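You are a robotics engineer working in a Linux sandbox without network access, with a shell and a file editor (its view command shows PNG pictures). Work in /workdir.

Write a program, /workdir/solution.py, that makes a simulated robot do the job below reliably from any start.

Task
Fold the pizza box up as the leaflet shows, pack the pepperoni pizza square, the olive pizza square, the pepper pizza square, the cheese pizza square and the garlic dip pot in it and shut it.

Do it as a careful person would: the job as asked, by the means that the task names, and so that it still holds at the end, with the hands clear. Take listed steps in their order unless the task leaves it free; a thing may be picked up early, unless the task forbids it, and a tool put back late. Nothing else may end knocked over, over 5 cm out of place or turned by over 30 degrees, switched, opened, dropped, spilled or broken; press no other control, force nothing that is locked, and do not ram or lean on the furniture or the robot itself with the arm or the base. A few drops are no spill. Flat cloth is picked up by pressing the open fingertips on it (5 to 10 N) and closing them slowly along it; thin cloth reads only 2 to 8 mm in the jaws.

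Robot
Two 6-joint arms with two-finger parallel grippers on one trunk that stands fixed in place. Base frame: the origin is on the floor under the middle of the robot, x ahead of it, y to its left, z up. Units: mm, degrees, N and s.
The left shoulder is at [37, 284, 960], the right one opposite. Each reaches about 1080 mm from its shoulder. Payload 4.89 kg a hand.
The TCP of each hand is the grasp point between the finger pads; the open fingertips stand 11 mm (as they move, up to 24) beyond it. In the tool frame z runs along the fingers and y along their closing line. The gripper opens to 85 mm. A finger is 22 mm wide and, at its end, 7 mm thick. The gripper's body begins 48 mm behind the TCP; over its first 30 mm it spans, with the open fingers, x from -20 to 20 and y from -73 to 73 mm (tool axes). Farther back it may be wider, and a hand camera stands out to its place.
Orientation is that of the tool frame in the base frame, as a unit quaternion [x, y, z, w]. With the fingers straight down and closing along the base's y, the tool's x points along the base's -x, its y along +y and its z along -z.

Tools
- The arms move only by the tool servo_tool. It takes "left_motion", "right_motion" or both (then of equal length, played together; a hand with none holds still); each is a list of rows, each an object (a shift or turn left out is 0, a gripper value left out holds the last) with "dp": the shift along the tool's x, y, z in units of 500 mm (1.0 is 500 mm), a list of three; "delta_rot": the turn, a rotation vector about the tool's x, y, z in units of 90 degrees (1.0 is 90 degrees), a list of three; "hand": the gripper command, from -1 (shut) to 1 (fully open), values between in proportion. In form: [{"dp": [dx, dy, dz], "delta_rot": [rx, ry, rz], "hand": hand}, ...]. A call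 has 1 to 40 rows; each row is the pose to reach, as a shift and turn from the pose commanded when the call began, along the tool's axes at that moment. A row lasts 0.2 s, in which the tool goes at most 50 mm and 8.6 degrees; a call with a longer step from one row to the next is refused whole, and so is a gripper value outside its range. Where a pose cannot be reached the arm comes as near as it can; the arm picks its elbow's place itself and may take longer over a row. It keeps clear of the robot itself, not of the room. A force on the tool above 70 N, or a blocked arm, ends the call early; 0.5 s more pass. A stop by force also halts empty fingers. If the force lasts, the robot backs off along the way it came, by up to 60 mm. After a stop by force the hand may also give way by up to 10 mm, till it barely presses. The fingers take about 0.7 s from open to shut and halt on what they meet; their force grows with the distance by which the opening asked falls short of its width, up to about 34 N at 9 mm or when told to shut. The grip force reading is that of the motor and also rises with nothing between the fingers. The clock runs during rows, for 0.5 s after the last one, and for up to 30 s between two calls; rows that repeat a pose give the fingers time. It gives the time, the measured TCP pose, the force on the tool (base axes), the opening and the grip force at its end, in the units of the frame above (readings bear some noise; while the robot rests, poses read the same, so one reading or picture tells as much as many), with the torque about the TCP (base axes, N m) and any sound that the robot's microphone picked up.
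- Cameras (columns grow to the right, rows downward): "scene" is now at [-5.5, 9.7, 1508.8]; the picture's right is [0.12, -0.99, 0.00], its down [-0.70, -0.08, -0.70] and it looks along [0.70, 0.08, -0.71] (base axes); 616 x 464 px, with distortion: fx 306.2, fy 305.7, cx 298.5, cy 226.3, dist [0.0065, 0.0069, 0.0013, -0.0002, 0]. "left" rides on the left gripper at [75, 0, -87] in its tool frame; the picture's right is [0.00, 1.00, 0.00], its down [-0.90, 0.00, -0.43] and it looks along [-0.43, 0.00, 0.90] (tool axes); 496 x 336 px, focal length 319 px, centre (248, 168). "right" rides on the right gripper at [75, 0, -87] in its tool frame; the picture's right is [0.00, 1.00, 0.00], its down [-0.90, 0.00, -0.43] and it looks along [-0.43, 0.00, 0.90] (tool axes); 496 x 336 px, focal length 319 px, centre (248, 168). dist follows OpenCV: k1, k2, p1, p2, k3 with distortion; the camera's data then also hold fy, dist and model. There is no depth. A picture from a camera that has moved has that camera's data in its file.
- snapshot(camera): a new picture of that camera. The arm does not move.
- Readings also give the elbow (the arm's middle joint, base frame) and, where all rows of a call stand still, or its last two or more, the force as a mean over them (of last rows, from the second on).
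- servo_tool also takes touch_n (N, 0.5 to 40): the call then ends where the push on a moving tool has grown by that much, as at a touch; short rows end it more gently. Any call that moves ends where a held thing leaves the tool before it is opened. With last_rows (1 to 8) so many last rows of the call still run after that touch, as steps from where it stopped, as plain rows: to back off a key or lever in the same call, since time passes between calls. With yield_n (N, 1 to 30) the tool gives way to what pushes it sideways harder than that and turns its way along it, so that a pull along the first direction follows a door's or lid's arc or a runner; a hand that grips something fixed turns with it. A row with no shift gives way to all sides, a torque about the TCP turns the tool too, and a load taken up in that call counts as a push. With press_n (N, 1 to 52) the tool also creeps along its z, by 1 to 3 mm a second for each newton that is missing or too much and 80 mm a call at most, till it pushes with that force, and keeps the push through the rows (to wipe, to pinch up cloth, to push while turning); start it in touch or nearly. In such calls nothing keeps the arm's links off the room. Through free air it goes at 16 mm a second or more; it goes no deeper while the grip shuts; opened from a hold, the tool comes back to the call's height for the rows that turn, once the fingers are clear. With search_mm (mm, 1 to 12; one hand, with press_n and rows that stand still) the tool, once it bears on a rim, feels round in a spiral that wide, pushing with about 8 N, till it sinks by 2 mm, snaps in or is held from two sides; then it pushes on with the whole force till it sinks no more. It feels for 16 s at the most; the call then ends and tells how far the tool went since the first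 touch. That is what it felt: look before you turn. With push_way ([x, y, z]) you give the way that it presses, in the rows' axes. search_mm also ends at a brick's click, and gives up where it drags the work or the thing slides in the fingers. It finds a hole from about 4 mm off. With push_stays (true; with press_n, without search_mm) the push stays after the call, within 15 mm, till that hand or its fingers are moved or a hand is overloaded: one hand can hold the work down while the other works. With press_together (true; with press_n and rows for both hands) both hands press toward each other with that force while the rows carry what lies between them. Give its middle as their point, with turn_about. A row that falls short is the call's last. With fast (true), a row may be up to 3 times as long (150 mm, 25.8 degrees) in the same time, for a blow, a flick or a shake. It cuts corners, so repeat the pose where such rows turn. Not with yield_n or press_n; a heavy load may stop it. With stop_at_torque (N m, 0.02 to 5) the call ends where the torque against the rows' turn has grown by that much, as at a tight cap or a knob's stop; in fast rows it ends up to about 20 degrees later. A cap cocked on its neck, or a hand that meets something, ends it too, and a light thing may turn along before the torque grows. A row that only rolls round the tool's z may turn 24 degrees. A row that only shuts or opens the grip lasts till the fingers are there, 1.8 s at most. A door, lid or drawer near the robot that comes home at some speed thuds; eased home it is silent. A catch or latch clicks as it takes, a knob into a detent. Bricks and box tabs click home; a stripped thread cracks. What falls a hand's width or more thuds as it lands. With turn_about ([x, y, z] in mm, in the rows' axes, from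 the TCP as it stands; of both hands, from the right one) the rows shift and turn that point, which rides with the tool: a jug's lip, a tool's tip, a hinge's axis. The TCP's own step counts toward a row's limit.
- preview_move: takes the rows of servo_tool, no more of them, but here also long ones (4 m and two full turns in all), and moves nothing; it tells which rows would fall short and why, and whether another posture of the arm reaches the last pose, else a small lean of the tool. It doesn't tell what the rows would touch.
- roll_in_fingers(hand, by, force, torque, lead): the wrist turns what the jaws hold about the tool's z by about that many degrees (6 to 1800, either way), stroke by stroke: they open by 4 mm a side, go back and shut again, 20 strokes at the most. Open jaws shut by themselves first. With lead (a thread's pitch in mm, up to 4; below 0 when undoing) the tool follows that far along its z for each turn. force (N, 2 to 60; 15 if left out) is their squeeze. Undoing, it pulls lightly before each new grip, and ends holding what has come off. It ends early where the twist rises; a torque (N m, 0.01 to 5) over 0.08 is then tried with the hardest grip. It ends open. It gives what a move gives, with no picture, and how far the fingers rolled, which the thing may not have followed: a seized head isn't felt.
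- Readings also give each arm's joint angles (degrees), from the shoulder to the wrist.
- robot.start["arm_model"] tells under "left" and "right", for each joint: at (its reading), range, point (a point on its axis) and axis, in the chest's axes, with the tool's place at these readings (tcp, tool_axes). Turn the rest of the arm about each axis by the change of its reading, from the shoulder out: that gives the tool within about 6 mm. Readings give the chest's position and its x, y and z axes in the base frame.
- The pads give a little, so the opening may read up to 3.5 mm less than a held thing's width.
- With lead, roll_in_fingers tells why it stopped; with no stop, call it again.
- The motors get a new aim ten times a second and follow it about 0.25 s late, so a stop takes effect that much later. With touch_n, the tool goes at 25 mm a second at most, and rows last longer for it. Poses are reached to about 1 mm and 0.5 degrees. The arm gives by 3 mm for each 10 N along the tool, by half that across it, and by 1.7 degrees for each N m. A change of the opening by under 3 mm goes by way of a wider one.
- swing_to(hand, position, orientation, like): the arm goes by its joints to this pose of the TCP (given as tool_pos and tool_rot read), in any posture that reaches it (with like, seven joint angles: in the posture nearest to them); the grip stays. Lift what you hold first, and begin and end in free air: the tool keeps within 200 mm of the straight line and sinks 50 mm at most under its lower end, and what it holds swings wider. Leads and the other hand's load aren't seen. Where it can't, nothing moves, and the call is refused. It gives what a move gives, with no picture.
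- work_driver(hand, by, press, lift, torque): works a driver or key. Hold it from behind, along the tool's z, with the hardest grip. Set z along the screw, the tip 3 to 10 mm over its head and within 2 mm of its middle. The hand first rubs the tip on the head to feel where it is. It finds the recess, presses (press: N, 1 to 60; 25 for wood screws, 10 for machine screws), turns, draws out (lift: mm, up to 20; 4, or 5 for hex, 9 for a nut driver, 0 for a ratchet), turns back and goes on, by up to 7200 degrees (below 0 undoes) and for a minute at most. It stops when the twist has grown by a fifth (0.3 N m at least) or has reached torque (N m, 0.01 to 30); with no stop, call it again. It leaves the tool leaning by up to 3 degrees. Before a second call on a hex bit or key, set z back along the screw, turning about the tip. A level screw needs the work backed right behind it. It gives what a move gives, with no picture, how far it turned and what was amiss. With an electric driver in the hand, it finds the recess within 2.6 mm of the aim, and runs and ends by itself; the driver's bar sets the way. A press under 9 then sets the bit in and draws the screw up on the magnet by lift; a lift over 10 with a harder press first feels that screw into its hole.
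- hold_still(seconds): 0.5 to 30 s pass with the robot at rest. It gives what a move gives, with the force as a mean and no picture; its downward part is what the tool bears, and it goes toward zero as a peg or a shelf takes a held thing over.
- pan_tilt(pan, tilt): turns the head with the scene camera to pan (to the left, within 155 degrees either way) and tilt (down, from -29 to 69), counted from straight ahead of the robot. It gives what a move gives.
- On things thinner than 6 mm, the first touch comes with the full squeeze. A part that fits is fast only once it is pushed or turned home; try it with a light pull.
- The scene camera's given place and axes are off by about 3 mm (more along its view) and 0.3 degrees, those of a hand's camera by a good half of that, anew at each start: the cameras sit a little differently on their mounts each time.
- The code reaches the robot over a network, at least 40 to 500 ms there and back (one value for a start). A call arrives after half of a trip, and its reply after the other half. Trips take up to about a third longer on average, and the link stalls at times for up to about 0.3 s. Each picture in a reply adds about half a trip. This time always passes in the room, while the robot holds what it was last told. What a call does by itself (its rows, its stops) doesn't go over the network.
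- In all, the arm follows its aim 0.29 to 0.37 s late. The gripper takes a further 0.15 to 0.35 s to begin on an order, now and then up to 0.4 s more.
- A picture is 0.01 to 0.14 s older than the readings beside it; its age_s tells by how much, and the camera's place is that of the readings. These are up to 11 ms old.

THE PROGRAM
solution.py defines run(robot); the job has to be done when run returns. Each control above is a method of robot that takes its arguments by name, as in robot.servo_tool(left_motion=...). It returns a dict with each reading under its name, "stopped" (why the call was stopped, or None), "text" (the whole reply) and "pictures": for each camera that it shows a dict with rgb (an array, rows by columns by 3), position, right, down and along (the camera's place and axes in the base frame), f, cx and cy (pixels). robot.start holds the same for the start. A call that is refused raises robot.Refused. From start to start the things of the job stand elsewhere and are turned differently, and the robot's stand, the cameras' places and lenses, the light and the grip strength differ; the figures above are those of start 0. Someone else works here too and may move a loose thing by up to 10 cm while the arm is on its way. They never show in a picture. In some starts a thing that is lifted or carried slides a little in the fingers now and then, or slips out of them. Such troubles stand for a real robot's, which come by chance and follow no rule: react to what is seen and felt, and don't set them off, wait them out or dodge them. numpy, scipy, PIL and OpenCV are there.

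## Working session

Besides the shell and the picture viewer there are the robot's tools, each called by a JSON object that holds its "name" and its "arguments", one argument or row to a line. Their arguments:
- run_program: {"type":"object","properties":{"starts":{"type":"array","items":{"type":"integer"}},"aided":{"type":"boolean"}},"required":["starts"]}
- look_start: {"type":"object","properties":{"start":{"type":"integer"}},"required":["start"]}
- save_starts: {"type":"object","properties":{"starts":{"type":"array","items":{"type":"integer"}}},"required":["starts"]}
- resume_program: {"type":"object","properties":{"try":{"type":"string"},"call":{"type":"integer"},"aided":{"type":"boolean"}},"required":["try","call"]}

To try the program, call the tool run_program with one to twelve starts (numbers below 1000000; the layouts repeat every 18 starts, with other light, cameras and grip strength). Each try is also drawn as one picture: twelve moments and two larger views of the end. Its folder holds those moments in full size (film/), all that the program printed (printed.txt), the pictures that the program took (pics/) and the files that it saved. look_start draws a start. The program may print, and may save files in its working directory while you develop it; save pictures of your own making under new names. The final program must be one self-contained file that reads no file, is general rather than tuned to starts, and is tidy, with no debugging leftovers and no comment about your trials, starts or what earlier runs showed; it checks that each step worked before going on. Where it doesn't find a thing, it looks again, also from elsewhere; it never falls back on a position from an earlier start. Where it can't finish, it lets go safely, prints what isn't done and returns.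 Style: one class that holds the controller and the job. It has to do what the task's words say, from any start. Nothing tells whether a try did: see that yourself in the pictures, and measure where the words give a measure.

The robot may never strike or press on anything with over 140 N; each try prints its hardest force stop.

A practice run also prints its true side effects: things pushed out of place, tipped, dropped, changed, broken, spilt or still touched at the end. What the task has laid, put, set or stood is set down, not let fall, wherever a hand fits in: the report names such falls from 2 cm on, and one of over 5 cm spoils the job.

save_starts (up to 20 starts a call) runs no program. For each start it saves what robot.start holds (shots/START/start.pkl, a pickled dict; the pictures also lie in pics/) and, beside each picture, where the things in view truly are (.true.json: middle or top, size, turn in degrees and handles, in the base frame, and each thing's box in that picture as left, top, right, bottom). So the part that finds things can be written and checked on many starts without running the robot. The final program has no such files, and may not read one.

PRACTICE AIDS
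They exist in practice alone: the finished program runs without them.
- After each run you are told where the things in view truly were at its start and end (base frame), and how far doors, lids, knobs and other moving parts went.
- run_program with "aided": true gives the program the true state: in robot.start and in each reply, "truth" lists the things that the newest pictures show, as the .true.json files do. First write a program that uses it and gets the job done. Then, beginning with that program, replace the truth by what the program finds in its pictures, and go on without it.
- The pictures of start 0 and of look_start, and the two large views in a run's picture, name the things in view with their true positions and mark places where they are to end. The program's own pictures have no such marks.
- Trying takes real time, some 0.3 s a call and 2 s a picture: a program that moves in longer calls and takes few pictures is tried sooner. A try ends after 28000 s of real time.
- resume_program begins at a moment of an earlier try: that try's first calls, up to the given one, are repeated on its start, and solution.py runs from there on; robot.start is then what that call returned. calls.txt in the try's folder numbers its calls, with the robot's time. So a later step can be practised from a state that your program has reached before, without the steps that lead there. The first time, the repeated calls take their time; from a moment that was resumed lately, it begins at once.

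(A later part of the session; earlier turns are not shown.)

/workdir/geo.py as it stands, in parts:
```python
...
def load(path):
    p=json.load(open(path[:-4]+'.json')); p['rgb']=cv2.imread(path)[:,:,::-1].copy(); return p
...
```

View /workdir/runs/039_start22/film.png

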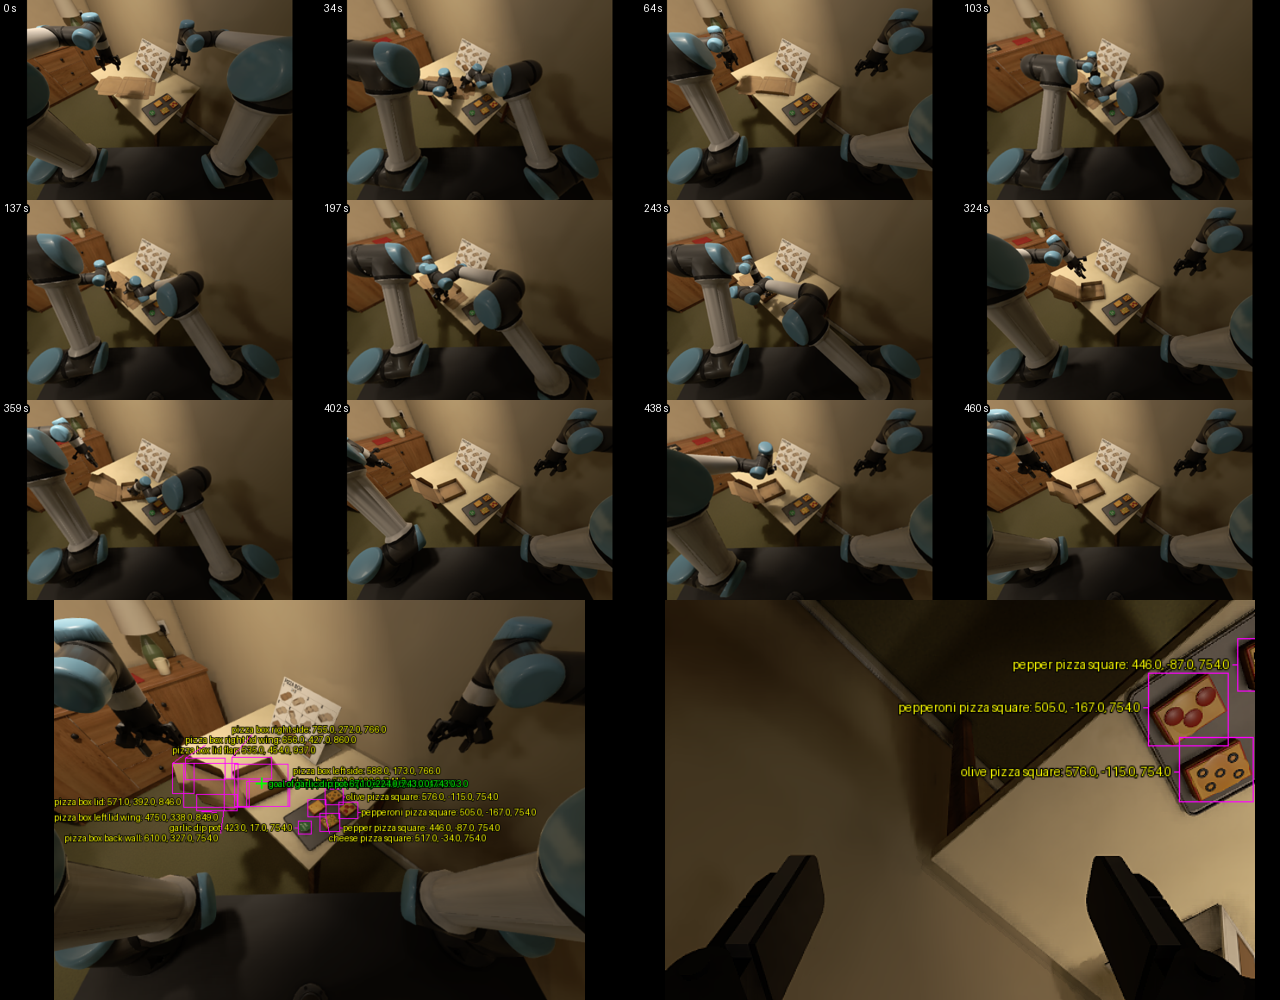

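```bash
cd /workdir && grep -E "^STEP|FIT|FAILED|AFTER" runs/039_start35/log.txt | awk '/^STEP 9/,0' | cut -c1-170; echo; awk '/^STEP 17/,0' runs/039_start18/log.txt | cut -c1-200
```

```text
STEP 9 fold the lid's far wing in call 158
   FIT sl  q=11.1 [745.6 166.2 740.4] 9.4 err[1.1 3.1 0.4 0.4] BW=31 FW=89 IW=93 LBE=90 LFE=90 LS=89 RBE=90 RFE=90 RS=89 WT=86
   AFTER 9 err[ 1.7  0.9  0.4 -0.6] BW=34 FW=89 IW=93 LBE=90 LFE=90 LS=89 LF=3 RBE=90 RS=89 WT=86
STEP 10 fold the lid's near wing in call 177
   FIT sl  q=-0.0 [751.3 165.9 740.4] 26.3 err[  5.7 -16.3   0.4   0.3] BW=84 FW=89 IW=93 LBE=90 LFE=90 LS=89 L=35 LF=-52 RFE=90 RLW=98 RS=89 WT=86
   FIT sl  q=0.8 [750.1 175.2 740.4] 42.4 err[  5.3 -19.5   0.4   0.4] BW=90 FW=89 IW=93 LFE=90 LS=89 L=31 LF=-55 RFE=90 RLW=98 RS=89 WT=86
   FIT sl  q=0.1 [814.1 175.7 740.4] 111.1 err[-34.2 -73.7   0.4  55.1] BW=91 FW=89 IW=93 LFE=90 LS=89 L=12 LF=-46 RLW=98 RS=89 WT=86
   FIT sl  q=0.5 [735.6 191.1 740.4] 141.5 err[ 9.6 -6.6  0.4 87.5] BW=33 FW=89 IW=93 LBE=90 LFE=90 LS=89 L=16 RBE=90 RFE=90 RS=89 WT=86
   FAILED the box is not seen well enough call 190
   FIT sl  q=0.8 [763.4 155.3 740.4] 110.5 err[-17.8 -25.8   0.4  58.5] FW=89 IW=94 LBE=90 LS=89 L=15 RBE=90 RLW=98 RS=89 WT=86
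   FIT sl  q=0.4 [760.5 151.8 740.4] 108.3 err[-19.3 -22.6   0.4  56.3] FW=89 IW=94 LBE=90 LFE=90 LS=89 RBE=90 RFE=90 RS=89 WT=86
   FIT sl  q=0.6 [759.2 156.8 740.4] 114.3 err[-16.4 -21.3   0.4  62.3] FW=89 IW=94 LFE=90 LS=89 L=15 RFE=90 RLW=98 RS=89 WT=86
   FIT sl  q=0.6 [753.  184.9 740.4] 102.8 err[ 16.9 -24.4   0.4  50.8] FW=89 IW=94 LFE=90 LS=89 L=15 LF=-22 RLW=98 RS=89 WT=86
   FAILED the box is not seen well enough call 206
   FIT sl  q=33.8 [733.7 163.5 740.4] 52.3 err[ 0.8 -0.2  0.4  0.3] FW=89 IW=94 LBE=90 LS=89 L=15 RBE=90 RLW=98 RS=89 WT=86
   FIT sl  q=37.6 [733.9 163.8 740.4] 52.3 err[ 1.2 -0.2  0.4  0.3] BW=34 IW=94 LBE=90 LS=89 L=15 RBE=90 RLW=98 RS=89 WT=86
   FIT sl  q=39.9 [744.9 163.5 740.4] 8.7 err[ 1.   0.4  0.4 -0.3] BW=33 IW=94 LBE=90 LS=89 L=14 RBE=89 RLW=98 RS=89 WT=86
   FIT sl  q=9.6 [745.3 165.4 740.4] 8.5 err[ 1.7  2.2  0.4 -0.5] BW=33 FW=89 IW=94 LBE=90 LFE=90 LS=89 RBE=89 RFE=90 RS=89 WT=86
   AFTER 10 err[-0.5  1.5  0.4  3.5] BW=38 FW=89 IW=94 LBE=90 LFE=90 LS=89 LF=-22 RBE=89 RS=89 WT=86
STEP 11 fold the lid's flap in call 243
   FIT sl  q=10.6 [747.  166.5 740.4] 5.0 err[ 1.3  3.4  0.4 -0. ] BW=36 FW=89 IW=94 LBE=90 LFE=90 LS=89 RBE=89 RFE=90 RS=89 WT=86
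   AFTER 11 err[ 4.4  4.1  0.4 -0. ] BW=37 FW=89 IW=94 LBE=90 LFE=90 LS=89 LF=62 RBE=89 RS=89 WT=86
STEP 12 pack the pepperoni pizza square call 254
   FIT sr  q=17.9 [743.9 164.2 740.4] 4.9 err[ 1.1  2.1  0.4 -0.1] BW=37 FW=89 IW=94 LBE=90 LFE=90 LS=89 L=16 RBE=89 RFE=90 RLW=98 RS=89 WT=86
   FIT sr  q=15.9 [743.7 163.8 740.4] 4.9 err[ 0.9  1.8  0.4 -0.1] BW=37 FW=89 IW=94 LBE=90 LLW=96 LS=89 RBE=89 RLW=98 RS=89 WT=85
   AFTER 12 err[ 0.9  1.8  0.4 -0.1] BW=37 FW=89 IW=94 LBE=90 LLW=96 LS=89 RBE=89 RLW=98 RS=89 WT=85
STEP 13 pack the olive pizza square call 279
   FIT sr  q=13.7 [744.  163.4 740.4] 4.8 err[ 1.1  1.3  0.4 -0.2] BW=37 FW=89 IW=94 LBE=90 LLW=96 LS=89 RBE=89 RLW=98 RS=89 WT=85
   FIT sr  q=7.0 [742.9 163.2 740.4] 4.8 err[ 0.   1.2  0.4 -0.2] BW=37 FW=89 IW=94 LBE=90 LLW=96 LS=89 RBE=89 RS=89 WT=85
   AFTER 13 err[ 0.   1.2  0.4 -0.2] BW=37 FW=89 IW=94 LBE=90 LLW=96 LS=89 RBE=89 RS=89 WT=85
STEP 14 pack the pepper pizza square call 304
   FIT sr  q=4.7 [742.9 163.3 740.4] 4.8 err[ 0.   1.3  0.4 -0.2] BW=37 FW=89 IW=94 LBE=90 LS=89 RBE=89 RLW=98 RS=89 WT=85
   FIT sr  q=10.3 [743.5 162.4 740.4] 5.0 err[ 0.5  0.3  0.4 -0. ] BW=37 FW=89 IW=94 LBE=90 LLW=96 LS=89 RBE=89 RFE=90 RS=89 WT=85
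   AFTER 14 err[ 0.5  0.3  0.4 -0. ] BW=37 FW=89 IW=94 LBE=90 LLW=96 LS=89 RBE=89 RFE=90 RS=89 WT=85
STEP 15 pack the cheese pizza square call 329
   FIT sr  q=7.1 [743.6 163.8 740.4] 4.9 err[ 0.7  1.7  0.4 -0.1] BW=37 FW=89 IW=94 LBE=90 LS=89 RBE=89 RLW=98 RS=89 WT=85
   FIT sr  q=10.3 [742.2 162.4 740.4] 4.6 err[ 0.3  1.4  0.4 -0.4] BW=37 FW=89 IW=94 LBE=90 LS=89 RBE=89 RLW=98 RS=89 WT=85
   AFTER 15 err[ 0.3  1.4  0.4 -0.4] BW=37 FW=89 IW=94 LBE=90 LS=89 RBE=89 RLW=98 RS=89 WT=85
STEP 16 pack the garlic dip pot call 354
   FIT sr  q=5.9 [742.4 162.6 740.4] 4.6 err[ 0.5  1.6  0.4 -0.4] BW=37 FW=89 IW=94 LBE=90 LS=89 RBE=89 RLW=98 RS=89 WT=85
   FIT sr  q=11.6 [742.2 162.1 740.4] 4.6 err[ 0.3  1.1  0.4 -0.4] BW=37 FW=89 IW=94 LBE=90 LS=89 RBE=89 RLW=98 RS=89 WT=85
   AFTER 16 err[ 0.3  1.1  0.4 -0.4] BW=37 FW=89 IW=94 LBE=90 LS=89 RBE=89 RLW=98 RS=89 WT=85
STEP 17 shut the box call 379
   FIT sl  q=37.6 [743.2 161.1 740.4] 4.6 err[ 1.2  0.   0.4 -0.4] LBE=90 LLW=96 LS=89 L=16 LF=62 RBE=89 RLW=98 RS=89 WT=85
   FIT sl  q=37.5 [745.7 161.8 740.4] 8.3 err[ 0.7 -0.3  0.4  0.3] LBE=90 LLW=96 LS=89 L=16 LF=62 RBE=89 RLW=97 RS=89 WT=85
   AFTER 17 err[ 0.7 -0.3  0.4  0.3] BW=88 FW=89 IW=94 LLW=95 LS=90 L=94 RLW=97 RS=90 WT=85

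STEP 17 shut the box call 346
#347 632s arrange:687 r tip[-294.2 -502.   341. ] e[1.6 3.5 2. ] F[-0.1  0.6 -0.3] w85 g0 j-18 
#348 635s locate:513 l tip[ -1.2  23.1 217. ] e[-1.1 -1.1 -3. ] F[-0.5  1.1  0.1] w85 g0 j103 
   FIT sl  q=32.9 [701.4 124.6 740.4] 9.1 err[1.5 0.4 0.4 0.1] IW=89 LBE=89 LLW=97 LS=89 L=27 RBE=89 RLW=96 RS=89 WT=90
#351 639s shut:1120 r tip[  -1.7 -144.5   34.1] e[-1.6 -4.6 -0.6] F[ 0.7 -0.8  0.4] w0 g36 j-86 
      -> err[1.5 0.4 0.4 0.1] FW=89 IW=89 LBE=89 LLW=97 LS=89 RBE=89 RS=89 WT=90
#353 643s shut:1121 l tip[ -0.2 352.6 151.6] e[-0.   2.5  1.7] F[ 0.7  0.6 -0.3] w0 g31 j-50 
      -> err[1.5 0.4 0.4 0.1] FW=89 IW=89 LS=89 L=27 LF=59 RLW=96 RS=89 WT=90
#355 645s shut:1122 l tip[  0.7 205.4  39.1] e[ 0.9 -1.  -0.4] F[ 0.3 -0.6  0. ] w0 g31 j-32 
      -> err[1.5 0.4 0.4 0.1] BW=22 FW=89 IW=89 LLW=97 L=28 LF=59 RLW=96 WT=90
#357 647s shut:1123 r tip[  -1.2 -113.3   33.7] e[-1.2  0.7 -1. ] F[-0.  -0.1  0. ] w0 g35 j-84 
      -> err[1.5 0.4 0.4 0.1] BW=22 FW=89 IW=89 LLW=97 L=28 LF=59 RBE=89 RLW=96 WT=90
#359 653s shut:1126 l tip[-0.3 70.2 60.2] e[-0.3 -0.8  1.6] F[1.1 1.3 0.8] w73 g1 j10 
      -> err[1.5 0.4 0.4 0.1] BW=89 FW=89 IW=89 LBE=90 L=74 LF=59 RBE=90 RLW=95 WT=90
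#361 654s shut:1128 r tip[   0.7 -114.3   58.3] e[ 0.8  0.6 -0.4] F[ 0.9 -0.2  0.7] w0 g36 j-84 
      -> err[1.5 0.4 0.4 0.1] BW=89 FW=89 IW=90 LBE=90 L=74 LF=60 RBE=90 RLW=95 WT=90
#363 656s shut:1129 r tip[ -0.4 -94.4  57.4] e[-0.4  0.6 -1.2] F[-0.8 -2.4  0.3] w0 g34 j-82 
      -> err[1.5 0.4 0.4 0.1] BW=85 FW=89 IW=90 LBE=89 L=75 LF=86 RBE=89 RLW=95 WT=90
#365 660s press:281 l tip[-0.4 70.  62.4] e[-0.3 -0.6  2.7] F[-2.7  2.2 16.8] w74 g9 j10 
#366 663s shut:1131 r tip[  -0.3 -108.8   57.6] e[-0.2  0.2 -1. ] F[ 2.5 -2.9 -0.8] w0 g34 j-83 
      -> err[ 1.3 -0.6  0.4  0.1] BW=86 FW=89 IW=90 LBE=89 L=76 LF=67 RBE=89 RLW=95 WT=90
#368 666s shut:1132 r tip[ -1.8 -69.5 109.5] e[-1.7  0.5 -0.1] F[ 0.2 -0.4  0.6] w0 g34 j-80 stopped in row 7 (left hand): the held thing left the tool; the commanded pose is now the measured one
      -> err[ 1.3 -0.6  0.4  0.1] BW=88 FW=89 IW=90 LBE=89 LLW=96 L=87 LF=-103 RBE=89 WT=90
#370 667s shut:1132 r tip[  0.2 -69.6 109.1] e[ 0.4  0.5 -0.5] F[ 0.5 -0.2  0.2] w0 g35 j-80 
      -> err[ 1.3 -0.6  0.4  0.1] BW=88 FW=89 IW=90 LBE=89 LLW=96 L=92 LF=-60 RBE=89 WT=90
#372 671s shut:1133 r tip[ -0.7 -70.3  47.7] e[-0.6 -0.3  3.1] F[-2.2 -0.5  5.7] w0 g34 j-80 
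      -> err[ 1.3 -0.6  0.4  0.1] BW=88 FW=89 IW=90 LBE=90 LLW=96 L=94 LF=-70 RBE=90 WT=90
#374 674s shut:1136 l tip[ -1.7  72.5 142.9] e[-0.4  1.4  0.9] F[ 0.4  0.2 -0.1] w82 g0 j10 
      -> err[ 1.3 -0.6  0.4  0.1] BW=88 FW=89 IW=90 LLW=96 L=94 LF=-70 RLW=95 RS=90 WT=90
#376 675s rise:286 r tip[  0.3 -71.1  97.8] e[ 0.3 -1.   0.8] F[0.  0.3 0.2] w0 g35 j-80 
#378 682s shut:1139 r tip[  0.  -70.   51.2] e[ 0.1 -0.1  6.5] F[-0.6  0.4  0.2] w0 g35 j-80 TOUCH
      -> err[ 1.3 -0.6  0.4  0.1] BW=88 FW=89 IW=90 LLW=96 L=94 LF=-60 RLW=95 RS=90 WT=90
   AFTER 17 err[ 1.3 -0.6  0.4  0.1] BW=88 FW=89 IW=90 LLW=96 L=94 LF=-60 RLW=95 RS=90 WT=90
#381 684s let_go:1168 r tip[  -0.4 -100.9  116.2] e[-0.5 -1.3  1.9] F[-0.6  0.2 -1.1] w10 g0 j-82 
#382 685s rise:286 r tip[ -0.6 -99.  197.7] e[-0.5  1.3 -1.3] F[-0.2  0.7  0. ] w10 g0 j-82 
#383 688s let_go:1170 r tip[-294.3 -505.9  342.1] e[ 0.2 -1.3  3.1] F[-0.1 -0.4  0. ] w85 g0 j-19 
#384 690s let_go:1168 l tip[  0.5  94.4 208.2] e[ 1.6  1.  -2.1] F[-0.5  0.1  0. ] w85 g0 j8 
#385 691s rise:286 l tip[ -0.7  93.2 229.1] e[-0.4 -0.7 -0.2] F[ 1.1  0.7 -0.6] w85 g0 j8 
#386 694s let_go:1170 l tip[-164.2  323.7  338. ] e[-2.  -1.2 -1. ] F[-0.5 -0.9 -0.6] w85 g0 j-18 
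The box is folded, packed and shut.
```

```bash
cd /workdir && awk '/^STEP 12/,0' runs/039_start32/log.txt | cut -c1-250
```

```text
STEP 12 pack the pepperoni pizza square call 208
#209 438s pack:1086 l tip[-208.5  414.1  341.6] e[ 0.5 -0.5  2.3] F[ 0.8  0.4 -0.2] w85 g0 j-18 
#210 441s locate:513 r tip[  0.3 -48.3 190. ] e[ 0.3 -0.7 -1.3] F[ 0.1 -0.1 -0.4] w85 g0 j-77 
   FIT sr  q=20.4 [748.2  35.6 740.1] 7.4 err[-0.6  1.7  0.1 -0.6] BW=32 FW=89 IW=94 LBE=89 LFE=90 LS=89 RBE=89 RFE=90 RLW=97 RS=89 WT=85
   FOOD
#213 444s look_for_food:973 r tip[  34.8 -326.6  227.3] e[-0.8 -0.2 -0.1] F[ 0.5 -0.4  0.3] w85 g0 j-97 
   FOOD cheese [  25.8 -322.2]80 e[-0.6 -0.4]; olive p[ -72.8 -301.7]77 e[-1.   0.1]; pepper [  43.2 -235.2]74 e[-0.5  0.1]; peppero[ -55.6 -216.3]83 e[-1.   0.1]; garlic [ 130.3 -298. ] e[0. 0.];
#215 448s pick:1029 r tip[ -53.9 -217.7   99.7] e[ 1.7 -1.4 -1. ] F[-0.8 -0.1  0.3] w85 g0 j9 
   FOOD peppero[ -55.6 -216.3]83 e[-1.   0.1]; olive p[ -72.8 -301.7]77 e[-1.   0.1]; pepper [  41.8 -235. ]74 e[-2.   0.3];
#217 450s pick:1037 r tip[ -54.6 -217.3   38.6] e[ 1.1 -1.  -0.9] F[0.7 0.  0.3] w67 g0 j8 
#218 452s pick:1038 r tip[ -55.9 -214.7   14.8] e[-0.3  1.6  0.3] F[ 0.2 -0.4 -0.4] w67 g0 j9 
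#219 454s pick:1039 r tip[ -55.9 -214.7   11.5] e[-0.3  1.6  0.8] F[-0.7  0.7 -0.1] w50 g17 j9 
#220 455s place:1056 r tip[ -56.  -214.9   47.2] e[-0.2  0.6  0.1] F[ 0.2 -0.   0. ] w50 g17 j9 
#221 459s place:1059 r tip[ -39.1 -150.5   45.5] e[-0.1 -0.5 -0.5] F[ 0.6  0.3 -0.5] w50 g16 j-84 
#222 460s place:1062 r tip[ -40.1 -150.8   70.7] e[-1.  -0.5 -1. ] F[ 0.4 -0.3 -0.3] w50 g17 j-84 
#223 461s place:1063 r tip[50.8 50.2 72.5] e[-0.2  1.2  0.5] F[ 0.4 -0.1 -0.1] w50 g16 j-71 
   FOOD peppero[50.8 50.2]-1 e[-0.2 -2. ];
#226 463s place:1076 r tip[51.9 49.6 61.4] e[ 0.9  0.6 -0.6] F[ 0.1  0.5 -1.2] w50 g17 j-71 
#227 467s place:1077 r tip[51.2 48.6 10.5] e[ 0.1 -0.4  8.5] F[ 0.8  0.8 -0.4] w50 g17 j-71 TOUCH
#228 468s place:1078 r tip[50.2 47.7 12.2] e[-0.9 -0.8 -0.1] F[1.6 1.  0. ] w58 g0 j-71 
#229 470s place:1080 r tip[50.1 47.7 86.7] e[-0.5 -0.4 -0.6] F[0.  0.2 0. ] w58 g0 j-71 
#230 471s locate:513 r tip[  2.1 -49.9 190.6] e[ 2.1 -2.3 -0.8] F[-0.2 -0.3 -0.3] w85 g0 j-77 
   FIT sr  q=19.7 [749.1  36.4 740.1] 7.2 err[-0.6  2.5  0.1 -0.8] BW=32 FW=89 IW=94 LBE=89 LS=89 RBE=89 RLW=97 RS=89 WT=85
   FOOD
#233 474s look_for_food:973 r tip[  37.7 -322.1  229.1] e[2.1 4.8 1.6] F[ 0.4 -0.1  0.3] w85 g0 j-97 
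   FOOD cheese [  26.  -322.8]80 e[-0.6 -0.4]; olive p[ -72.8 -302.7]77 e[-1.   0.1]; pepper [  42.9 -237.2]74 e[-0.7 -1.4]; garlic [ 130.4 -298.2] e[0. 0.];
#235 476s look_for_food:973 r tip[  15.1 -185.   226.3] e[-2.6  0.4 -1.2] F[-0.2 -0.1 -0.3] w85 g0 j-87 
   FOOD pepper [  42.  -236.9]74 e[-1.6 -1.1];
#237 479s look_for_food:973 r tip[ 148.8 -331.3  221.9] e[-1.6  0.1 -1.2] F[ 0.2 -0.1 -0.1] w85 g0 j-97 
   FOOD cheese [  26.4 -321.9]80 e[-0.1  0.4]; pepper [  41.8 -236.2]74 e[-1.8 -0.4]; garlic [ 130.8 -297.4] e[0.4 0.8];
#239 481s look_for_food:973 r tip[-115.5 -330.1  231.1] e[-1.  -3.2  3.6] F[-0.3  0.5 -1.2] w85 g0 j-99 
   FOOD cheese [  25.8 -322.1]83 e[-0.8  0.2]; olive p[ -73.2 -303.5]77 e[-1.4 -0.7]; pepper [  42.7 -236.5]74 e[-0.9 -0.8];
#241 484s look_for_food:973 r tip[  37.5 -475.3  225.6] e[ 2.   1.6 -1.9] F[-0.6  0.2 -0.3] w85 g0 j-108 
   FOOD cheese [  25.3 -323. ]83 e[-1.2 -0.7]; olive p[ -71.9 -303.1]74 e[-0.2 -0.3]; garlic [ 129.9 -296.9] e[-0.5  1.3];
#243 487s look_for_food:973 r tip[142.9 -64.2 208.5] e[-3.9  2.4 -3.1] F[-0.3  0.3  0.2] w85 g0 j-80 
   FOOD peppero[50.5 49.2]-1 e[-0.  -0.4];
#245 490s look_for_food:973 r tip[-156.9  -47.6  229.8] e[ 3.1 -3.8  2.3] F[ 0.5  0.1 -0.6] w85 g0 j-73 
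   FOOD peppero[48.8 49.1]-1 e[-1.7 -0.5];
#247 494s pick:1029 r tip[  25.6 -321.5  101.4] e[-0.3  1.3  0.6] F[-0.1  0.9  0.6] w85 g0 j4 
   FOOD cheese [  26.  -322.8]80 e[-0.6 -0.4]; pepper [  43.1 -235.7]74 e[-0.5  0.1]; garlic [ 128.9 -298. ] e[-1.5  0.2];
#249 496s pick:1037 r tip[  25.1 -323.8   40.1] e[-0.8 -1.1  0.5] F[ 0.  -0.6 -0.5] w67 g0 j3 
#250 498s pick:1038 r tip[  25.8 -321.9   14.8] e[-0.2  0.8  0.2] F[-0.5 -0.4  0.2] w67 g0 j3 
#251 500s pick:1039 r tip[  25.9 -321.9   11.5] e[-0.1  0.8  0.7] F[-0.7 -0.7  0.8] w51 g16 j3 
#252 501s place:1056 r tip[  26.1 -322.8   45. ] e[ 0.2 -0.5 -2. ] F[ 1.1  0.2 -1.6] w50 g15 j3 
#253 504s place:1059 r tip[  12.1 -149.2   45.6] e[ 0.1  0.9 -0.3] F[-0.5 -0.  -0.8] w50 g15 j-84 
#254 506s place:1062 r tip[  11.8 -149.9   71.5] e[-0.3 -0.2 -0.2] F[ 0.5 -0.3  0. ] w50 g16 j-84 
#255 507s place:1063 r tip[49.  50.6 72.5] e[-2.   1.7  0.6] F[-0.3 -0.5 -0.3] w50 g15 j-71 
   FOOD cheese [49.  50.6]2 e[-0.6 -0.1];
#258 509s place:1076 r tip[50.4 49.7 62.3] e[-0.6  0.8  0.4] F[-0.6 -0.6  0. ] w50 g16 j-71 
#259 512s place:1077 r tip[51.2 48.1 29.8] e[ 0.2 -0.8 27.9] F[-0.2 -0.1  1.1] w50 g15 j-71 TOUCH
   FAILED the food does not go down into its place call 259
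Could not pack the pepperoni pizza square: the food does not go down into its place.
#260 513s let_go:1163 r tip[51.3 48.2 29.7] e[ 0.1  0.1 27.7] F[ 0.3 -0.3  1.5] w50 g16 j-71 TOUCH
#261 515s let_go:1168 r tip[ 51.1  48.9 100.9] e[-0.3  0.3 -0.6] F[ 0.2  0.3 -0.1] w61 g0 j-71 
#262 516s rise:286 r tip[ 48.7  46.7 200.7] e[-2.6 -2.1  0.3] F[ 0.1  0.2 -0.2] w61 g0 j-71 
#263 520s let_go:1170 r tip[-310.7 -420.8  341.1] e[ 3.8 -0.7  1.8] F[-1.1 -0.1  0.3] w85 g0 j-18 
#264 521s let_go:1170 l tip[-209.5  412.3  339.5] e[-0.7 -0.8  0.2] F[-0.7  0.1 -0.7] w85 g0 j-18 
#265 524s locate:513 l tip[  0.2  25.2 218.5] e[ 0.2  1.2 -1.4] F[-0.3 -0.2 -0.3] w85 g0 j109 
   FIT sl  q=34.8 [750.5  33.7 740.1] 7.5 err[ 0.4 -0.3  0.1  0.5] BW=32 LBE=89 LLW=97 LS=89 L=16 RBE=89 RLW=97 RS=89 WT=85
#268 528s pack:1086 l tip[-204.5  415.9  338.8] e[ 3.2 -1.1 -0.5] F[-0.4  0.2 -0.1] w85 g0 j-18 
#269 532s locate:513 r tip[ -1.9 -46.8 188. ] e[-1.8  0.7 -3.4] F[-0.1 -0.6  0.9] w85 g0 j-77 
   FIT sr  q=10.0 [749.5  36.6 740.1] 7.3 err[-0.2  2.6  0.1  0.3] BW=32 FW=89 IW=94 LBE=89 LLW=97 LS=89 RBE=89 RS=89 WT=85
   FOOD cheese [51.6 59.9]2 e[ 0.4 10.6];
#272 534s pick:1029 r tip[ 50.   61.4 103.2] e[-1.4  1.4  2.4] F[ 0.7  0.  -0.6] w85 g0 j-72 
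   FOOD cheese [53.6 52.1]-1 e[2.4 2.8];
#274 537s pick:1037 r tip[53.5 52.2 67.8] e[0.  0.1 0. ] F[-0.2 -0.6  0.5] w60 g0 j-70 
#275 539s pick:1038 r tip[54.4 51.8 43.6] e[ 1.  -0.3 30.8] F[ 0.1 -1.1  1.2] w60 g0 j-70 TOUCH
   FAILED the fingers met something beside the food call 275
Could not pack the pepperoni pizza square: the fingers met something beside the food.
#276 541s let_go:1168 r tip[ 55.4  51.9 116.4] e[ 0.5 -0.1  0. ] F[0.  0.2 0.1] w70 g0 j-70 
#277 543s rise:286 r tip[ 53.4  51.1 178.6] e[ -1.9  -0.8 -21.4] F[ 0.1  1.1 -0.8] w70 g0 j-70  right hand out of reach, approached as far as the arm can: row 4 (row 4: joint 3 at its end (1 is at the shoulder); short by 21.0 mm and 0.0 degrees)
   FAILED a pose is out of reach call 277
The right hand could not draw back fully: a pose is out of reach.
#278 544s let_go:1170 l tip[-208.7  414.   339.9] e[-0.2  0.5  0.6] F[-0.7  0.5  1. ] w85 g0 j-18 
#279 547s locate:513 l tip[-24.   45.9 227.5] e[-24.9  21.8   8.5] F[-16.7  -0.7  -0.6] w83 g0 j107 stopped in row 13 (right hand): the force on the tool passed its limit at 91 N (the readings are from after th left hand out of reach, approached as f
   FAILED stopped in row 13 (right hand): the force on the tool passed its limit at 91 N (the readings are from after the stop) (hand on the other arm); the commanded pose is now the measured one call 279
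Could not pack the pepperoni pizza square: stopped in row 13 (right hand): the force on the tool passed its limit at 91 N (the readings are from after the stop) (hand on the other arm); the commanded pose is now the measured one.
#280 549s let_go:1168 r tip[ 42.3  14.4 174.1] e[ -6.2   2.3 -58.7] F[17.3 -0.4 -9.2] w80 g0 j-69  right hand out of reach, approached as far as the arm can: row 5 (row 5: joint 3 at its end (1 is at the shoulder); short by 26.0 mm and 0.0 degrees)
   FAILED a pose is out of reach call 280
The right hand could not draw back fully: a pose is out of reach.
#281 550s let_go:1168 l tip[-22.2  65.2 272.3] e[  8.4  -7.9 -26.5] F[-0.3  0.1  1. ] w85 g0 j104  left hand out of reach, approached as far as the arm can: row 6 (row 6: the arm would meet the other arm; short by 23.0 mm and 0.0 degrees)
   FAILED a pose is out of reach call 281
The left hand could not draw back fully: a pose is out of reach.
   AFTER 12 err[-0.2  2.6  0.1  0.3] BW=32 FW=89 IW=94 LLW=97 L=16 LF=60 RBE=89 RLW=97 RS=89 WT=85
Not done: pack the pepperoni pizza square; pack the olive pizza square; pack the pepper pizza square; pack the cheese pizza square; pack the garlic dip pot; shut the box
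```

```bash
cd /workdir && for s in 27 33 35; do awk '/^STEP 17/,0' runs/039_start$s/log.txt | grep -v let_go | sed -n '/shut:1126/,/shut:1133/p' | cut -c1-170 | sed 's/err\[[^]]*\]//; s/[LR][BF]E=[0-9]* //g; s/[LR]S=[0-9]* //g'; echo; done; cat > pic.py <<'E'
# pic.py files... -> v/a.png (2 columns), optional gamma
import sys,pickle,numpy as np,cv2
from PIL import Image
ims=[]
for f in sys.argv[1:]:
    p=pickle.load(open(f,'rb'))['pic']; im=(255*(p['rgb']/255.)**.7).astype(np.uint8)
    ims.append(cv2.resize(im,(694,470),interpolation=cv2.INTER_CUBIC))
ims+=[ims[0]*0]*(len(ims)%2)
Image.fromarray(np.vstack([np.hstack(ims[i:i+2]) for i in range(0,len(ims),2)])).save('v/a.png')
E
awk '/^STEP 12/,0' runs/039_start34/log.txt | grep -A1 "FIT sr" | cut -c1-200; ls runs/039_start34/p3[3-4]*
```

```text
#386 733s shut:1126 l tip[-0.8 71.1 58.5] e[-0.8  0.1  0. ] F[ 0.9 -0.2  1.9] w73 g0 j5 
      ->  BW=90 FW=89 IW=89 L=73 LF=60 RLW=96 WT=90
#388 735s shut:1128 r tip[  -0.1 -115.2   58. ] e[-0.1 -0.1 -0.6] F[ 0.7 -1.3  0.4] w0 g27 j-78 
      ->  BW=90 FW=89 IW=89 L=72 LF=66 RLW=96 WT=90
#390 737s shut:1129 r tip[ -0.  -95.5  57.8] e[-0.1 -0.5 -0.8] F[-0.9 -2.5 -0.5] w0 g27 j-77 
      ->  BW=85 FW=89 IW=89 L=75 LF=90 RLW=96 WT=90
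#392 741s press:281 l tip[-0.2 71.6 49.7] e[-0.2  0.6 -9. ] F[0.4 0.1 4.3] w73 g3 j5 
#393 745s shut:1131 r tip[  -1.  -109.3   58.4] e[-1.1 -0.2 -0.2] F[ 0.5 -0.2  0. ] w0 g30 j-78 
      ->  BW=88 FW=89 IW=90 LLW=96 L=94 RLW=95 WT=90
#395 747s shut:1132 r tip[ -0.1 -70.6 109.2] e[-0.1 -0.5 -0.4] F[0.2 0.2 0.3] w0 g29 j-75 
      ->  BW=88 FW=89 IW=90 LLW=96 L=94 RLW=95 WT=90
#397 752s shut:1133 r tip[  0.1 -70.   48.2] e[0.  0.1 3.6] F[-1.5 -0.2  8.7] w0 g27 j-75 

#347 709s shut:1126 l tip[ 0.8 71.  57.3] e[ 0.8  0.  -1. ] F[-0.2 -1.2  2.2] w72 g0 j2 
      ->  BW=90 FW=89 IW=94 L=74 LF=61 RLW=97 WT=85
#349 712s shut:1128 r tip[   1.3 -116.4   59. ] e[ 1.4 -1.5  0.3] F[-0.6 -0.8  0.3] w0 g17 j-75 
      ->  BW=90 FW=89 IW=94 L=73 LF=66 RLW=97 WT=85
#351 714s shut:1129 r tip[  1.1 -94.9  58.3] e[ 1.1  0.1 -0.3] F[ 1.1 -2.   0. ] w0 g17 j-74 
      ->  BW=85 FW=89 IW=94 L=76 LF=93 RLW=97 WT=85
#353 718s press:281 l tip[ 1.6 72.3 44.7] e[  1.6   1.1 -14.5] F[-1.8  0.6 15.8] w75 g10 j1 
#354 720s shut:1131 r tip[  0.1 -96.8  59.5] e[ 0.2 12.2  0.8] F[-0.4  0.1 -0.5] w0 g15 j-74 stopped in row 5 (left hand): the held thing left the tool; the commanded pos
      ->  BW=88 FW=89 IW=94 LLW=96 L=93 RLW=96 WT=85
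#356 723s shut:1131 r tip[  -0.1 -110.1   58.7] e[-0.1 -1.1 -0. ] F[-0.2 -0.9 -0.2] w0 g15 j-75 
      ->  BW=88 FW=89 IW=94 L=94 LF=85 RLW=96 WT=85
#358 726s shut:1132 r tip[  0.2 -70.1 108.3] e[ 0.3 -0.1 -1.3] F[-0.3  0.2  0.4] w0 g15 j-72 
      ->  BW=88 FW=89 IW=94 L=94 LF=85 RLW=96 WT=85
#360 731s shut:1133 r tip[  0.2 -69.6  48.7] e[0.2 0.3 4. ] F[-1.4 -0.   6. ] w0 g17 j-72 

#401 887s shut:1126 l tip[ 1.2 71.  59.3] e[1.2 0.1 0.8] F[-0.6  0.2  1.2] w73 g1 j6 
      ->  BW=90 FW=89 IW=94 L=72 LF=62 RLW=97 WT=85
#403 890s shut:1128 r tip[  -0.6 -114.3   59.2] e[-0.5  0.7  0.6] F[-0.2 -1.8 -1. ] w0 g30 j-81 
      ->  BW=90 FW=89 IW=94 L=72 LF=65 RLW=97 WT=85
#405 892s shut:1129 r tip[ -1.  -95.   58.7] e[-0.9  0.   0.1] F[-0.5 -2.3 -0.2] w0 g32 j-79 
      ->  BW=85 FW=89 IW=94 L=75 LF=88 RLW=97 WT=85
#407 897s press:281 l tip[ 1.7 71.7 57.7] e[ 1.1  0.7 -1.7] F[-1.7  1.6 13.4] w74 g7 j6 
#408 898s shut:1131 r tip[ -0.7 -98.1  59.2] e[-0.7 10.9  0.6] F[ 0.7 -2.9  0.7] w0 g31 j-79 stopped in row 4 (left hand): the held thing left the tool; the commanded pos
      ->  BW=86 FW=89 IW=94 LLW=96 L=84 RLW=97 WT=85
#410 901s shut:1131 r tip[ -0.3 -98.   59.5] e[-0.2 11.   0.9] F[-0.6  0.4 -0.1] w0 g33 j-79 stopped in row 3 (left hand): the held thing left the tool; the commanded pos
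      ->  BW=89 FW=89 IW=94 LLW=95 L=93 RLW=97 WT=85
#412 904s shut:1131 r tip[  -0.5 -108.6   58.4] e[-0.5  0.4 -0.2] F[-0.2  0.3 -0.1] w0 g33 j-80 
      ->  BW=89 FW=89 IW=94 LLW=95 L=93 RLW=97 WT=85
#414 907s shut:1132 r tip[ -0.7 -70.1 108.7] e[-0.6 -0.1 -0.9] F[ 0.9 -0.1  0. ] w0 g32 j-77 
      ->  BW=89 FW=89 IW=94 LLW=95 L=93 RLW=97 WT=85
#416 912s shut:1133 r tip[  0.6 -70.   48.4] e[ 0.6 -0.1  3.7] F[-2.7 -1.   7.2] w0 g31 j-77 

   FIT sr  q=17.8 [745.6 157.3 740.4] 5.5 err[-0.2  2.3  0.4 -0.5] BW=34 FW=89 IW=90 LBE=90 LFE=90 LLW=98 LS=89 RBE=91 RFE=90 RLW=96 RS=89 WT=90
   FOOD
--
   FIT sr  q=16.8 [745.5 156.3 740.4] 5.7 err[-0.4  1.3  0.4 -0.3] BW=34 FW=89 IW=90 LBE=90 LLW=98 LS=89 RBE=91 RLW=96 RS=89 WT=90
   FOOD peppero[51.8 50.6]-3 e[-0.1 -1.2];
--
   FIT sr  q=18.8 [745.8 156.3 740.4] 5.7 err[-0.1  1.3  0.4 -0.3] BW=34 FW=89 IW=90 LBE=90 LLW=98 LS=89 RBE=91 RLW=96 RS=89 WT=90
   FOOD peppero[51.8 50.6]-3 e[ 0.1 -1.3];
--
   FIT sr  q=11.2 [745.7 156.9 740.4] 5.5 err[-0.1  1.9  0.4 -0.5] BW=34 FW=89 IW=90 LBE=90 LS=89 RBE=91 RLW=96 RS=89 WT=90
   FOOD peppero[51.6 50.8]-3 e[ 0.1 -0.7]; olive p[-51.1  48.6]0 e[-1.  -1.6];
--
   FIT sr  q=11.1 [745.7 156.9 740.4] 5.5 err[-0.1  1.9  0.4 -0.5] BW=34 FW=89 IW=90 LBE=90 LS=89 RBE=91 RLW=96 RS=89 WT=90
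   FOOD olive p[-51.1  48.6]1 e[-0.9 -1.5]; peppero[51.6 50.8]-2 e[ 0.2 -0.6];
--
   FIT sr  q=15.9 [745.8 155.3 740.4] 5.4 err[-0.1  1.3  0.4 -0.6] BW=34 FW=89 IW=90 LBE=90 LLW=98 LS=89 RBE=91 RS=89 WT=90
   FOOD pepper [ 50.  -60.5]1 e[-0.7 -0.1]; peppero[51.6 50.8]-2 e[-0.8 -1.1]; olive p[-51.   50.1]1 e[-0.8 -0.6]; garlic [ 50.6 -54.5] e[-127.1  222.9];
--
   FIT sr  q=17.9 [746.5 156.2 740.4] 5.6 err[-0.3  2.2  0.4 -0.4] BW=34 FW=89 IW=90 LBE=90 LS=89 RBE=91 RLW=96 RS=89 WT=90
   FOOD olive p[-50.8  50.2]0 e[-1.   0.3]; peppero[ 58.4 -49.5]-90 e[ 7.2 -4. ];
--
   FIT sr  q=14.7 [748.2 154.7 740.4] 5.7 err[-0.7  0.8  0.4 -0.3] BW=34 FW=89 IW=90 LBE=90 LLW=98 LS=89 RBE=91 RS=89 WT=90
   FOOD olive p[-50.8  50.3]0 e[-0.3 -0.3]; peppero[ 58.5 -48. ]-90 e[ 6.8 -4. ];
runs/039_start34/p333_scene.pkl
runs/039_start34/p334_right.pkl
runs/039_start34/p335_scene.pkl
runs/039_start34/p338_scene.pkl
runs/039_start34/p339_right.pkl
runs/039_start34/p341_right.pkl
runs/039_start34/p343_right.pkl
```

```bash
cd /workdir && sed -n '/^STEP 14/,$p' runs/039_start34/log.txt | cut -c1-200 | head -70; python3 pic.py runs/039_start32/p232_right.pkl runs/039_start32/p271_right.pkl runs/039_start34/p334_right.pkl $(ls runs/039_start34/p35[0-9]_right.pkl | head -3)
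```

```text
STEP 14 pack the pepper pizza square call 335
#336 777s pack:1086 l tip[-228.9  287.1  339.3] e[0.2 0.5 0.4] F[ 0.   0.5 -0.3] w85 g0 j-18 
#337 779s locate:513 r tip[  0.6 -47.5 190.6] e[ 0.6  0.1 -1. ] F[-0.9 -0.6 -0.4] w86 g0 j-67 
   FIT sr  q=11.1 [745.7 156.9 740.4] 5.5 err[-0.1  1.9  0.4 -0.5] BW=34 FW=89 IW=90 LBE=90 LS=89 RBE=91 RLW=96 RS=89 WT=90
   FOOD olive p[-51.1  48.6]1 e[-0.9 -1.5]; peppero[51.6 50.8]-2 e[ 0.2 -0.6];
#340 783s look_for_food:973 r tip[  79.1 -328.2  227.9] e[1.8 1.1 0.2] F[ 1.  -0.5  0.4] w86 g0 j-87 
   FOOD cheese [  79.5 -325. ]-86 e[-2.   0.2]; pepper [  78.9 -237.5]88 e[0. 0.]; garlic [ 177.3 -280.2] e[-0.1 -1. ];
#342 787s pick:1029 r tip[  79.1 -237.3  101.2] e[ 0.8  0.2 -0.4] F[ 0.2 -0.1  0.6] w86 g0 j12 
   FOOD cheese [  79.5 -325. ]-86 e[-2.   0.2]; pepper [  78.9 -237.5]88 e[0. 0.]; garlic [ 177.3 -280.2] e[-0.1 -1. ];
#344 790s pick:1037 r tip[  78.3 -238.2   40.3] e[-0.3 -0.7  0.2] F[-0.4 -0.4 -0.5] w67 g0 j12 
#345 792s pick:1038 r tip[  79.6 -236.1   14.5] e[ 0.9  1.4 -0.6] F[ 0.8  0.  -0.3] w67 g0 j12 
#346 795s pick:1039 r tip[  79.9 -236.3   11.1] e[ 0.9  1.2 -0.2] F[-0.1  0.1  0.4] w50 g15 j12 
#347 797s place:1056 r tip[  80.  -236.6   46.3] e[ 0.5  0.4 -0.9] F[ 0.3 -0.3 -0.9] w50 g15 j12 
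#348 800s place:1059 r tip[  51.6 -150.3   46.7] e[ 0.8 -0.3  0.1] F[-0.5 -0.7 -0.4] w50 g15 j-75 
#349 801s place:1062 r tip[  50.2 -150.4   73.3] e[-1.  -0.2  0.7] F[-0.2 -0.2 -0.1] w50 g15 j-75 
#350 803s place:1063 r tip[ 50.7 -45.9  71.7] e[-0.4  1.2 -0.9] F[-0.6 -0.3 -0.1] w50 g16 j-69 
   FOOD garlic [ 49.  -32.1] e[-128.3  247. ];
#353 806s place:1076 r tip[ 50.5 -60.5  61.8] e[-0.6  0.2 -0.8] F[ 0.6 -0.5 -0.2] w50 g16 j-70 
#354 810s place:1077 r tip[ 50.9 -61.6  11.1] e[-0.1 -0.9  8.5] F[0.7 0.4 1.1] w50 g16 j-70 TOUCH
#355 812s place:1078 r tip[ 50.9 -61.2  12.9] e[0.2 0.6 0.3] F[ 0.2 -0.3  0.2] w59 g0 j-70 
#356 814s place:1080 r tip[ 50.3 -61.2  88.4] e[-0.5  0.3  0.7] F[-1.3  0.1 -1.1] w59 g0 j-70 
#357 816s locate:513 r tip[ -0.  -48.  189.1] e[-0.  -0.4 -2.4] F[-1.5  0.5  1. ] w85 g0 j-67 
   FIT sr  q=15.9 [745.8 155.3 740.4] 5.4 err[-0.1  1.3  0.4 -0.6] BW=34 FW=89 IW=90 LBE=90 LLW=98 LS=89 RBE=91 RS=89 WT=90
   FOOD pepper [ 50.  -60.5]1 e[-0.7 -0.1]; peppero[51.6 50.8]-2 e[-0.8 -1.1]; olive p[-51.   50.1]1 e[-0.8 -0.6]; garlic [ 50.6 -54.5] e[-127.1  222.9];
#360 819s pick:1029 r tip[ 49.9 -61.   99.6] e[-0.   0.2 -1.9] F[ 0.3 -0.2  0. ] w85 g0 j-71 
   FOOD peppero[51.6 50.8]-2 e[-0.8 -1.1];
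#362 822s pick:1029 r tip[ 49.8  45.5 104.3] e[-1.6 -0.6  0.4] F[-1.   0.6  0.8] w85 g0 j-65 
   FOOD peppero[51.4 49.3]-2 e[-1.  -2.6]; olive p[-49.5  49.9]1 e[ 0.7 -0.8];
#364 824s pick:1037 r tip[50.9 48.3 71. ] e[-0.5 -0.3 -0.3] F[-0.2 -0.3 -0.3] w60 g0 j-64 
#365 828s pick:1038 r tip[52.6 48.  16.9] e[ 1.2 -0.6  0.6] F[-0.  -0.4  0.4] w60 g0 j-64 
#366 831s pick:1039 r tip[52.6 48.7 15.3] e[ 1.2 -0.7  0.9] F[ 0.6 -0.8  2.5] w50 g15 j-64 
#367 832s place:1056 r tip[51.3 49.9 51.8] e[-0.1  0.4  1.4] F[ 0.1 -0.4 -0.6] w50 g15 j-64 
#368 835s place:1063 r tip[ 51.5 -46.5  75.2] e[ 0.6  0.5 -0.5] F[-0.9 -0.6 -0.2] w50 g15 j-71 
   FOOD
#371 839s place:1076 r tip[ 51.4 -47.5  65.2] e[ 0.5 -0.5 -0.5] F[-0.5 -0.2  0.4] w50 g15 j-71 
#372 842s place:1077 r tip[ 51.9 -47.6  37.1] e[ 1.1 -0.5 31.4] F[ 0.4 -0.1  0.9] w50 g15 j-71 TOUCH
   FAILED the food does not go down into its place call 372
Could not pack the pepper pizza square: the food does not go down into its place.
#373 843s let_go:1163 r tip[ 51.9 -47.6  37.1] e[-0.  -0.1 35.1] F[0.7 1.1 0.6] w50 g15 j-71 TOUCH
#374 846s let_go:1168 r tip[ 44.6 -76.1 103.6] e[-0.3  0.8  1. ] F[-0.6  0.2  0.3] w61 g0 j-72 
#375 847s rise:286 r tip[ 43.8 -76.6 199.4] e[-0.9 -0.1 -0.1] F[-0.1 -0.7 -0.6] w61 g0 j-73 
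#376 851s let_go:1170 r tip[-308.9 -549.4  336.3] e[ 0.3 -1.  -2.7] F[ 0.   0.4 -0.4] w85 g0 j-19 
#377 853s let_go:1170 l tip[-229.6  287.1  339.3] e[-0.1 -0.7  0.4] F[-0.1  0.8  0.3] w85 g0 j-18 
#378 856s locate:513 l tip[ -1.   24.4 219.6] e[-1.   0.5 -0.2] F[-0.3 -0.3 -0.4] w85 g0 j96 
   FIT sl  q=18.4 [747.1 154.1 740.4] 5.4 err[ 0.1  0.1  0.4 -0.6] LBE=90 LLW=98 LS=89 L=16 LF=61 RBE=91 RLW=96 RS=89 WT=90
#381 861s pack:1086 l tip[-231.   288.8  339.4] e[-0.2 -0.2  0.5] F[0.5 0.3 0.2] w85 g0 j-18 
#382 865s locate:513 r tip[  0.1 -47.6 191.3] e[ 0.1 -0.1 -0.1] F[-0.3  1.3  0.2] w85 g0 j-67 
   FIT sr  q=17.9 [746.5 156.2 740.4] 5.6 err[-0.3  2.2  0.4 -0.4] BW=34 FW=89 IW=90 LBE=90 LS=89 RBE=91 RLW=96 RS=89 WT=90
   FOOD olive p[-50.8  50.2]0 e[-1.   0.3]; peppero[ 58.4 -49.5]-90 e[ 7.2 -4. ];
#385 870s pick:1029 r tip[ 57.6 -48.5 103. ] e[0.5 1.  1.1] F[-0.2 -0.6  0.1] w85 g0 j22 
   FOOD peppero[ 56.2 -41.7]-3 e[4.9 3.7];
#387 875s pick:1037 r tip[ 56.8 -42.1  69.7] e[0.6 0.  0.1] F[-0.4 -0.9 -0.1] w60 g0 j-68 
#388 878s pick:1038 r tip[ 56.2 -42.3  44.2] e[-0.1 -0.2 29.6] F[ 0.1 -0.1  0.2] w60 g0 j-68 TOUCH
   FAILED the fingers met something beside the food call 388
Could not pack the pepper pizza square: the fingers met something beside the food.
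#389 880s let_go:1168 r tip[ 56.  -57.8 115.9] e[ 1.1 -0.3  0.5] F[-0.2 -0.9  1.5] w70 g0 j-69 
#390 882s rise:286 r tip[ 55.1 -57.  198.7] e[-0.4  0.6 -1. ] F[-0.7  0.2  0.1] w70 g0 j-69 
#391 886s let_go:1170 r tip[-309.9 -550.8  337.9] e[ 2.1 -2.6 -1.2] F[0.7 0.3 0.2] w85 g0 j-18 
#392 887s let_go:1170 l tip[-229.3  287.6  338.7] e[ 0.1 -0.2 -0.2] F[-0.3  0.3 -0.6] w85 g0 j-18 
#393 891s locate:513 l tip[  1.1  21.4 220.3] e[ 1.1 -2.5  0.5] F[ 0.5 -0.4 -0.3] w85 g0 j96 
   FIT sl  q=23.7 [748.7 153.7 740.4] 5.8 err[-0.3 -0.2  0.4 -0.2] LBE=90 LLW=98 LS=89 L=16 LF=61 RBE=91 RLW=96 RS=89 WT=90
#396 896s pack:1086 l tip[-231.8  293.3  338.9] e[-1.6  2.1  0. ] F[-0.4 -0.8  0.2] w85 g0 j-19 
#397 900s locate:513 r tip[ -0.6 -44.3 191.4] e[-0.6  3.3 -0.1] F[-0.4  0.9  0.6] w85 g0 j-67 
   FIT sr  q=14.7 [748.2 154.7 740.4] 5.7 err[-0.7  0.8  0.4 -0.3] BW=34 FW=89 IW=90 LBE=90 LLW=98 LS=89 RBE=91 RS=89 WT=90
   FOOD olive p[-50.8  50.3]0 e[-0.3 -0.3]; peppero[ 58.5 -48. ]-90 e[ 6.8 -4. ];
#400 905s pick:1029 r tip[ 56.  -48.8 104.2] e[-1.2 -0.8  2.2] F[0.7 0.2 0.1] w85 g0 j22 
   FOOD peppero[ 57.  -47.9]-3 e[ 5.3 -3.8];
#402 909s pick:1037 r tip[ 56.7 -48.2  70.1] e[-0.3 -0.   1.1] F[-0.4 -0.6 -0.8] w60 g0 j-68 
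#403 912s pick:1038 r tip[ 57.2 -48.1  44.2] e[ 0.2  0.  30.2] F[0.2 0.9 0.7] w60 g0 j-68 TOUCH
   FAILED the fingers met something beside the food call 403
```

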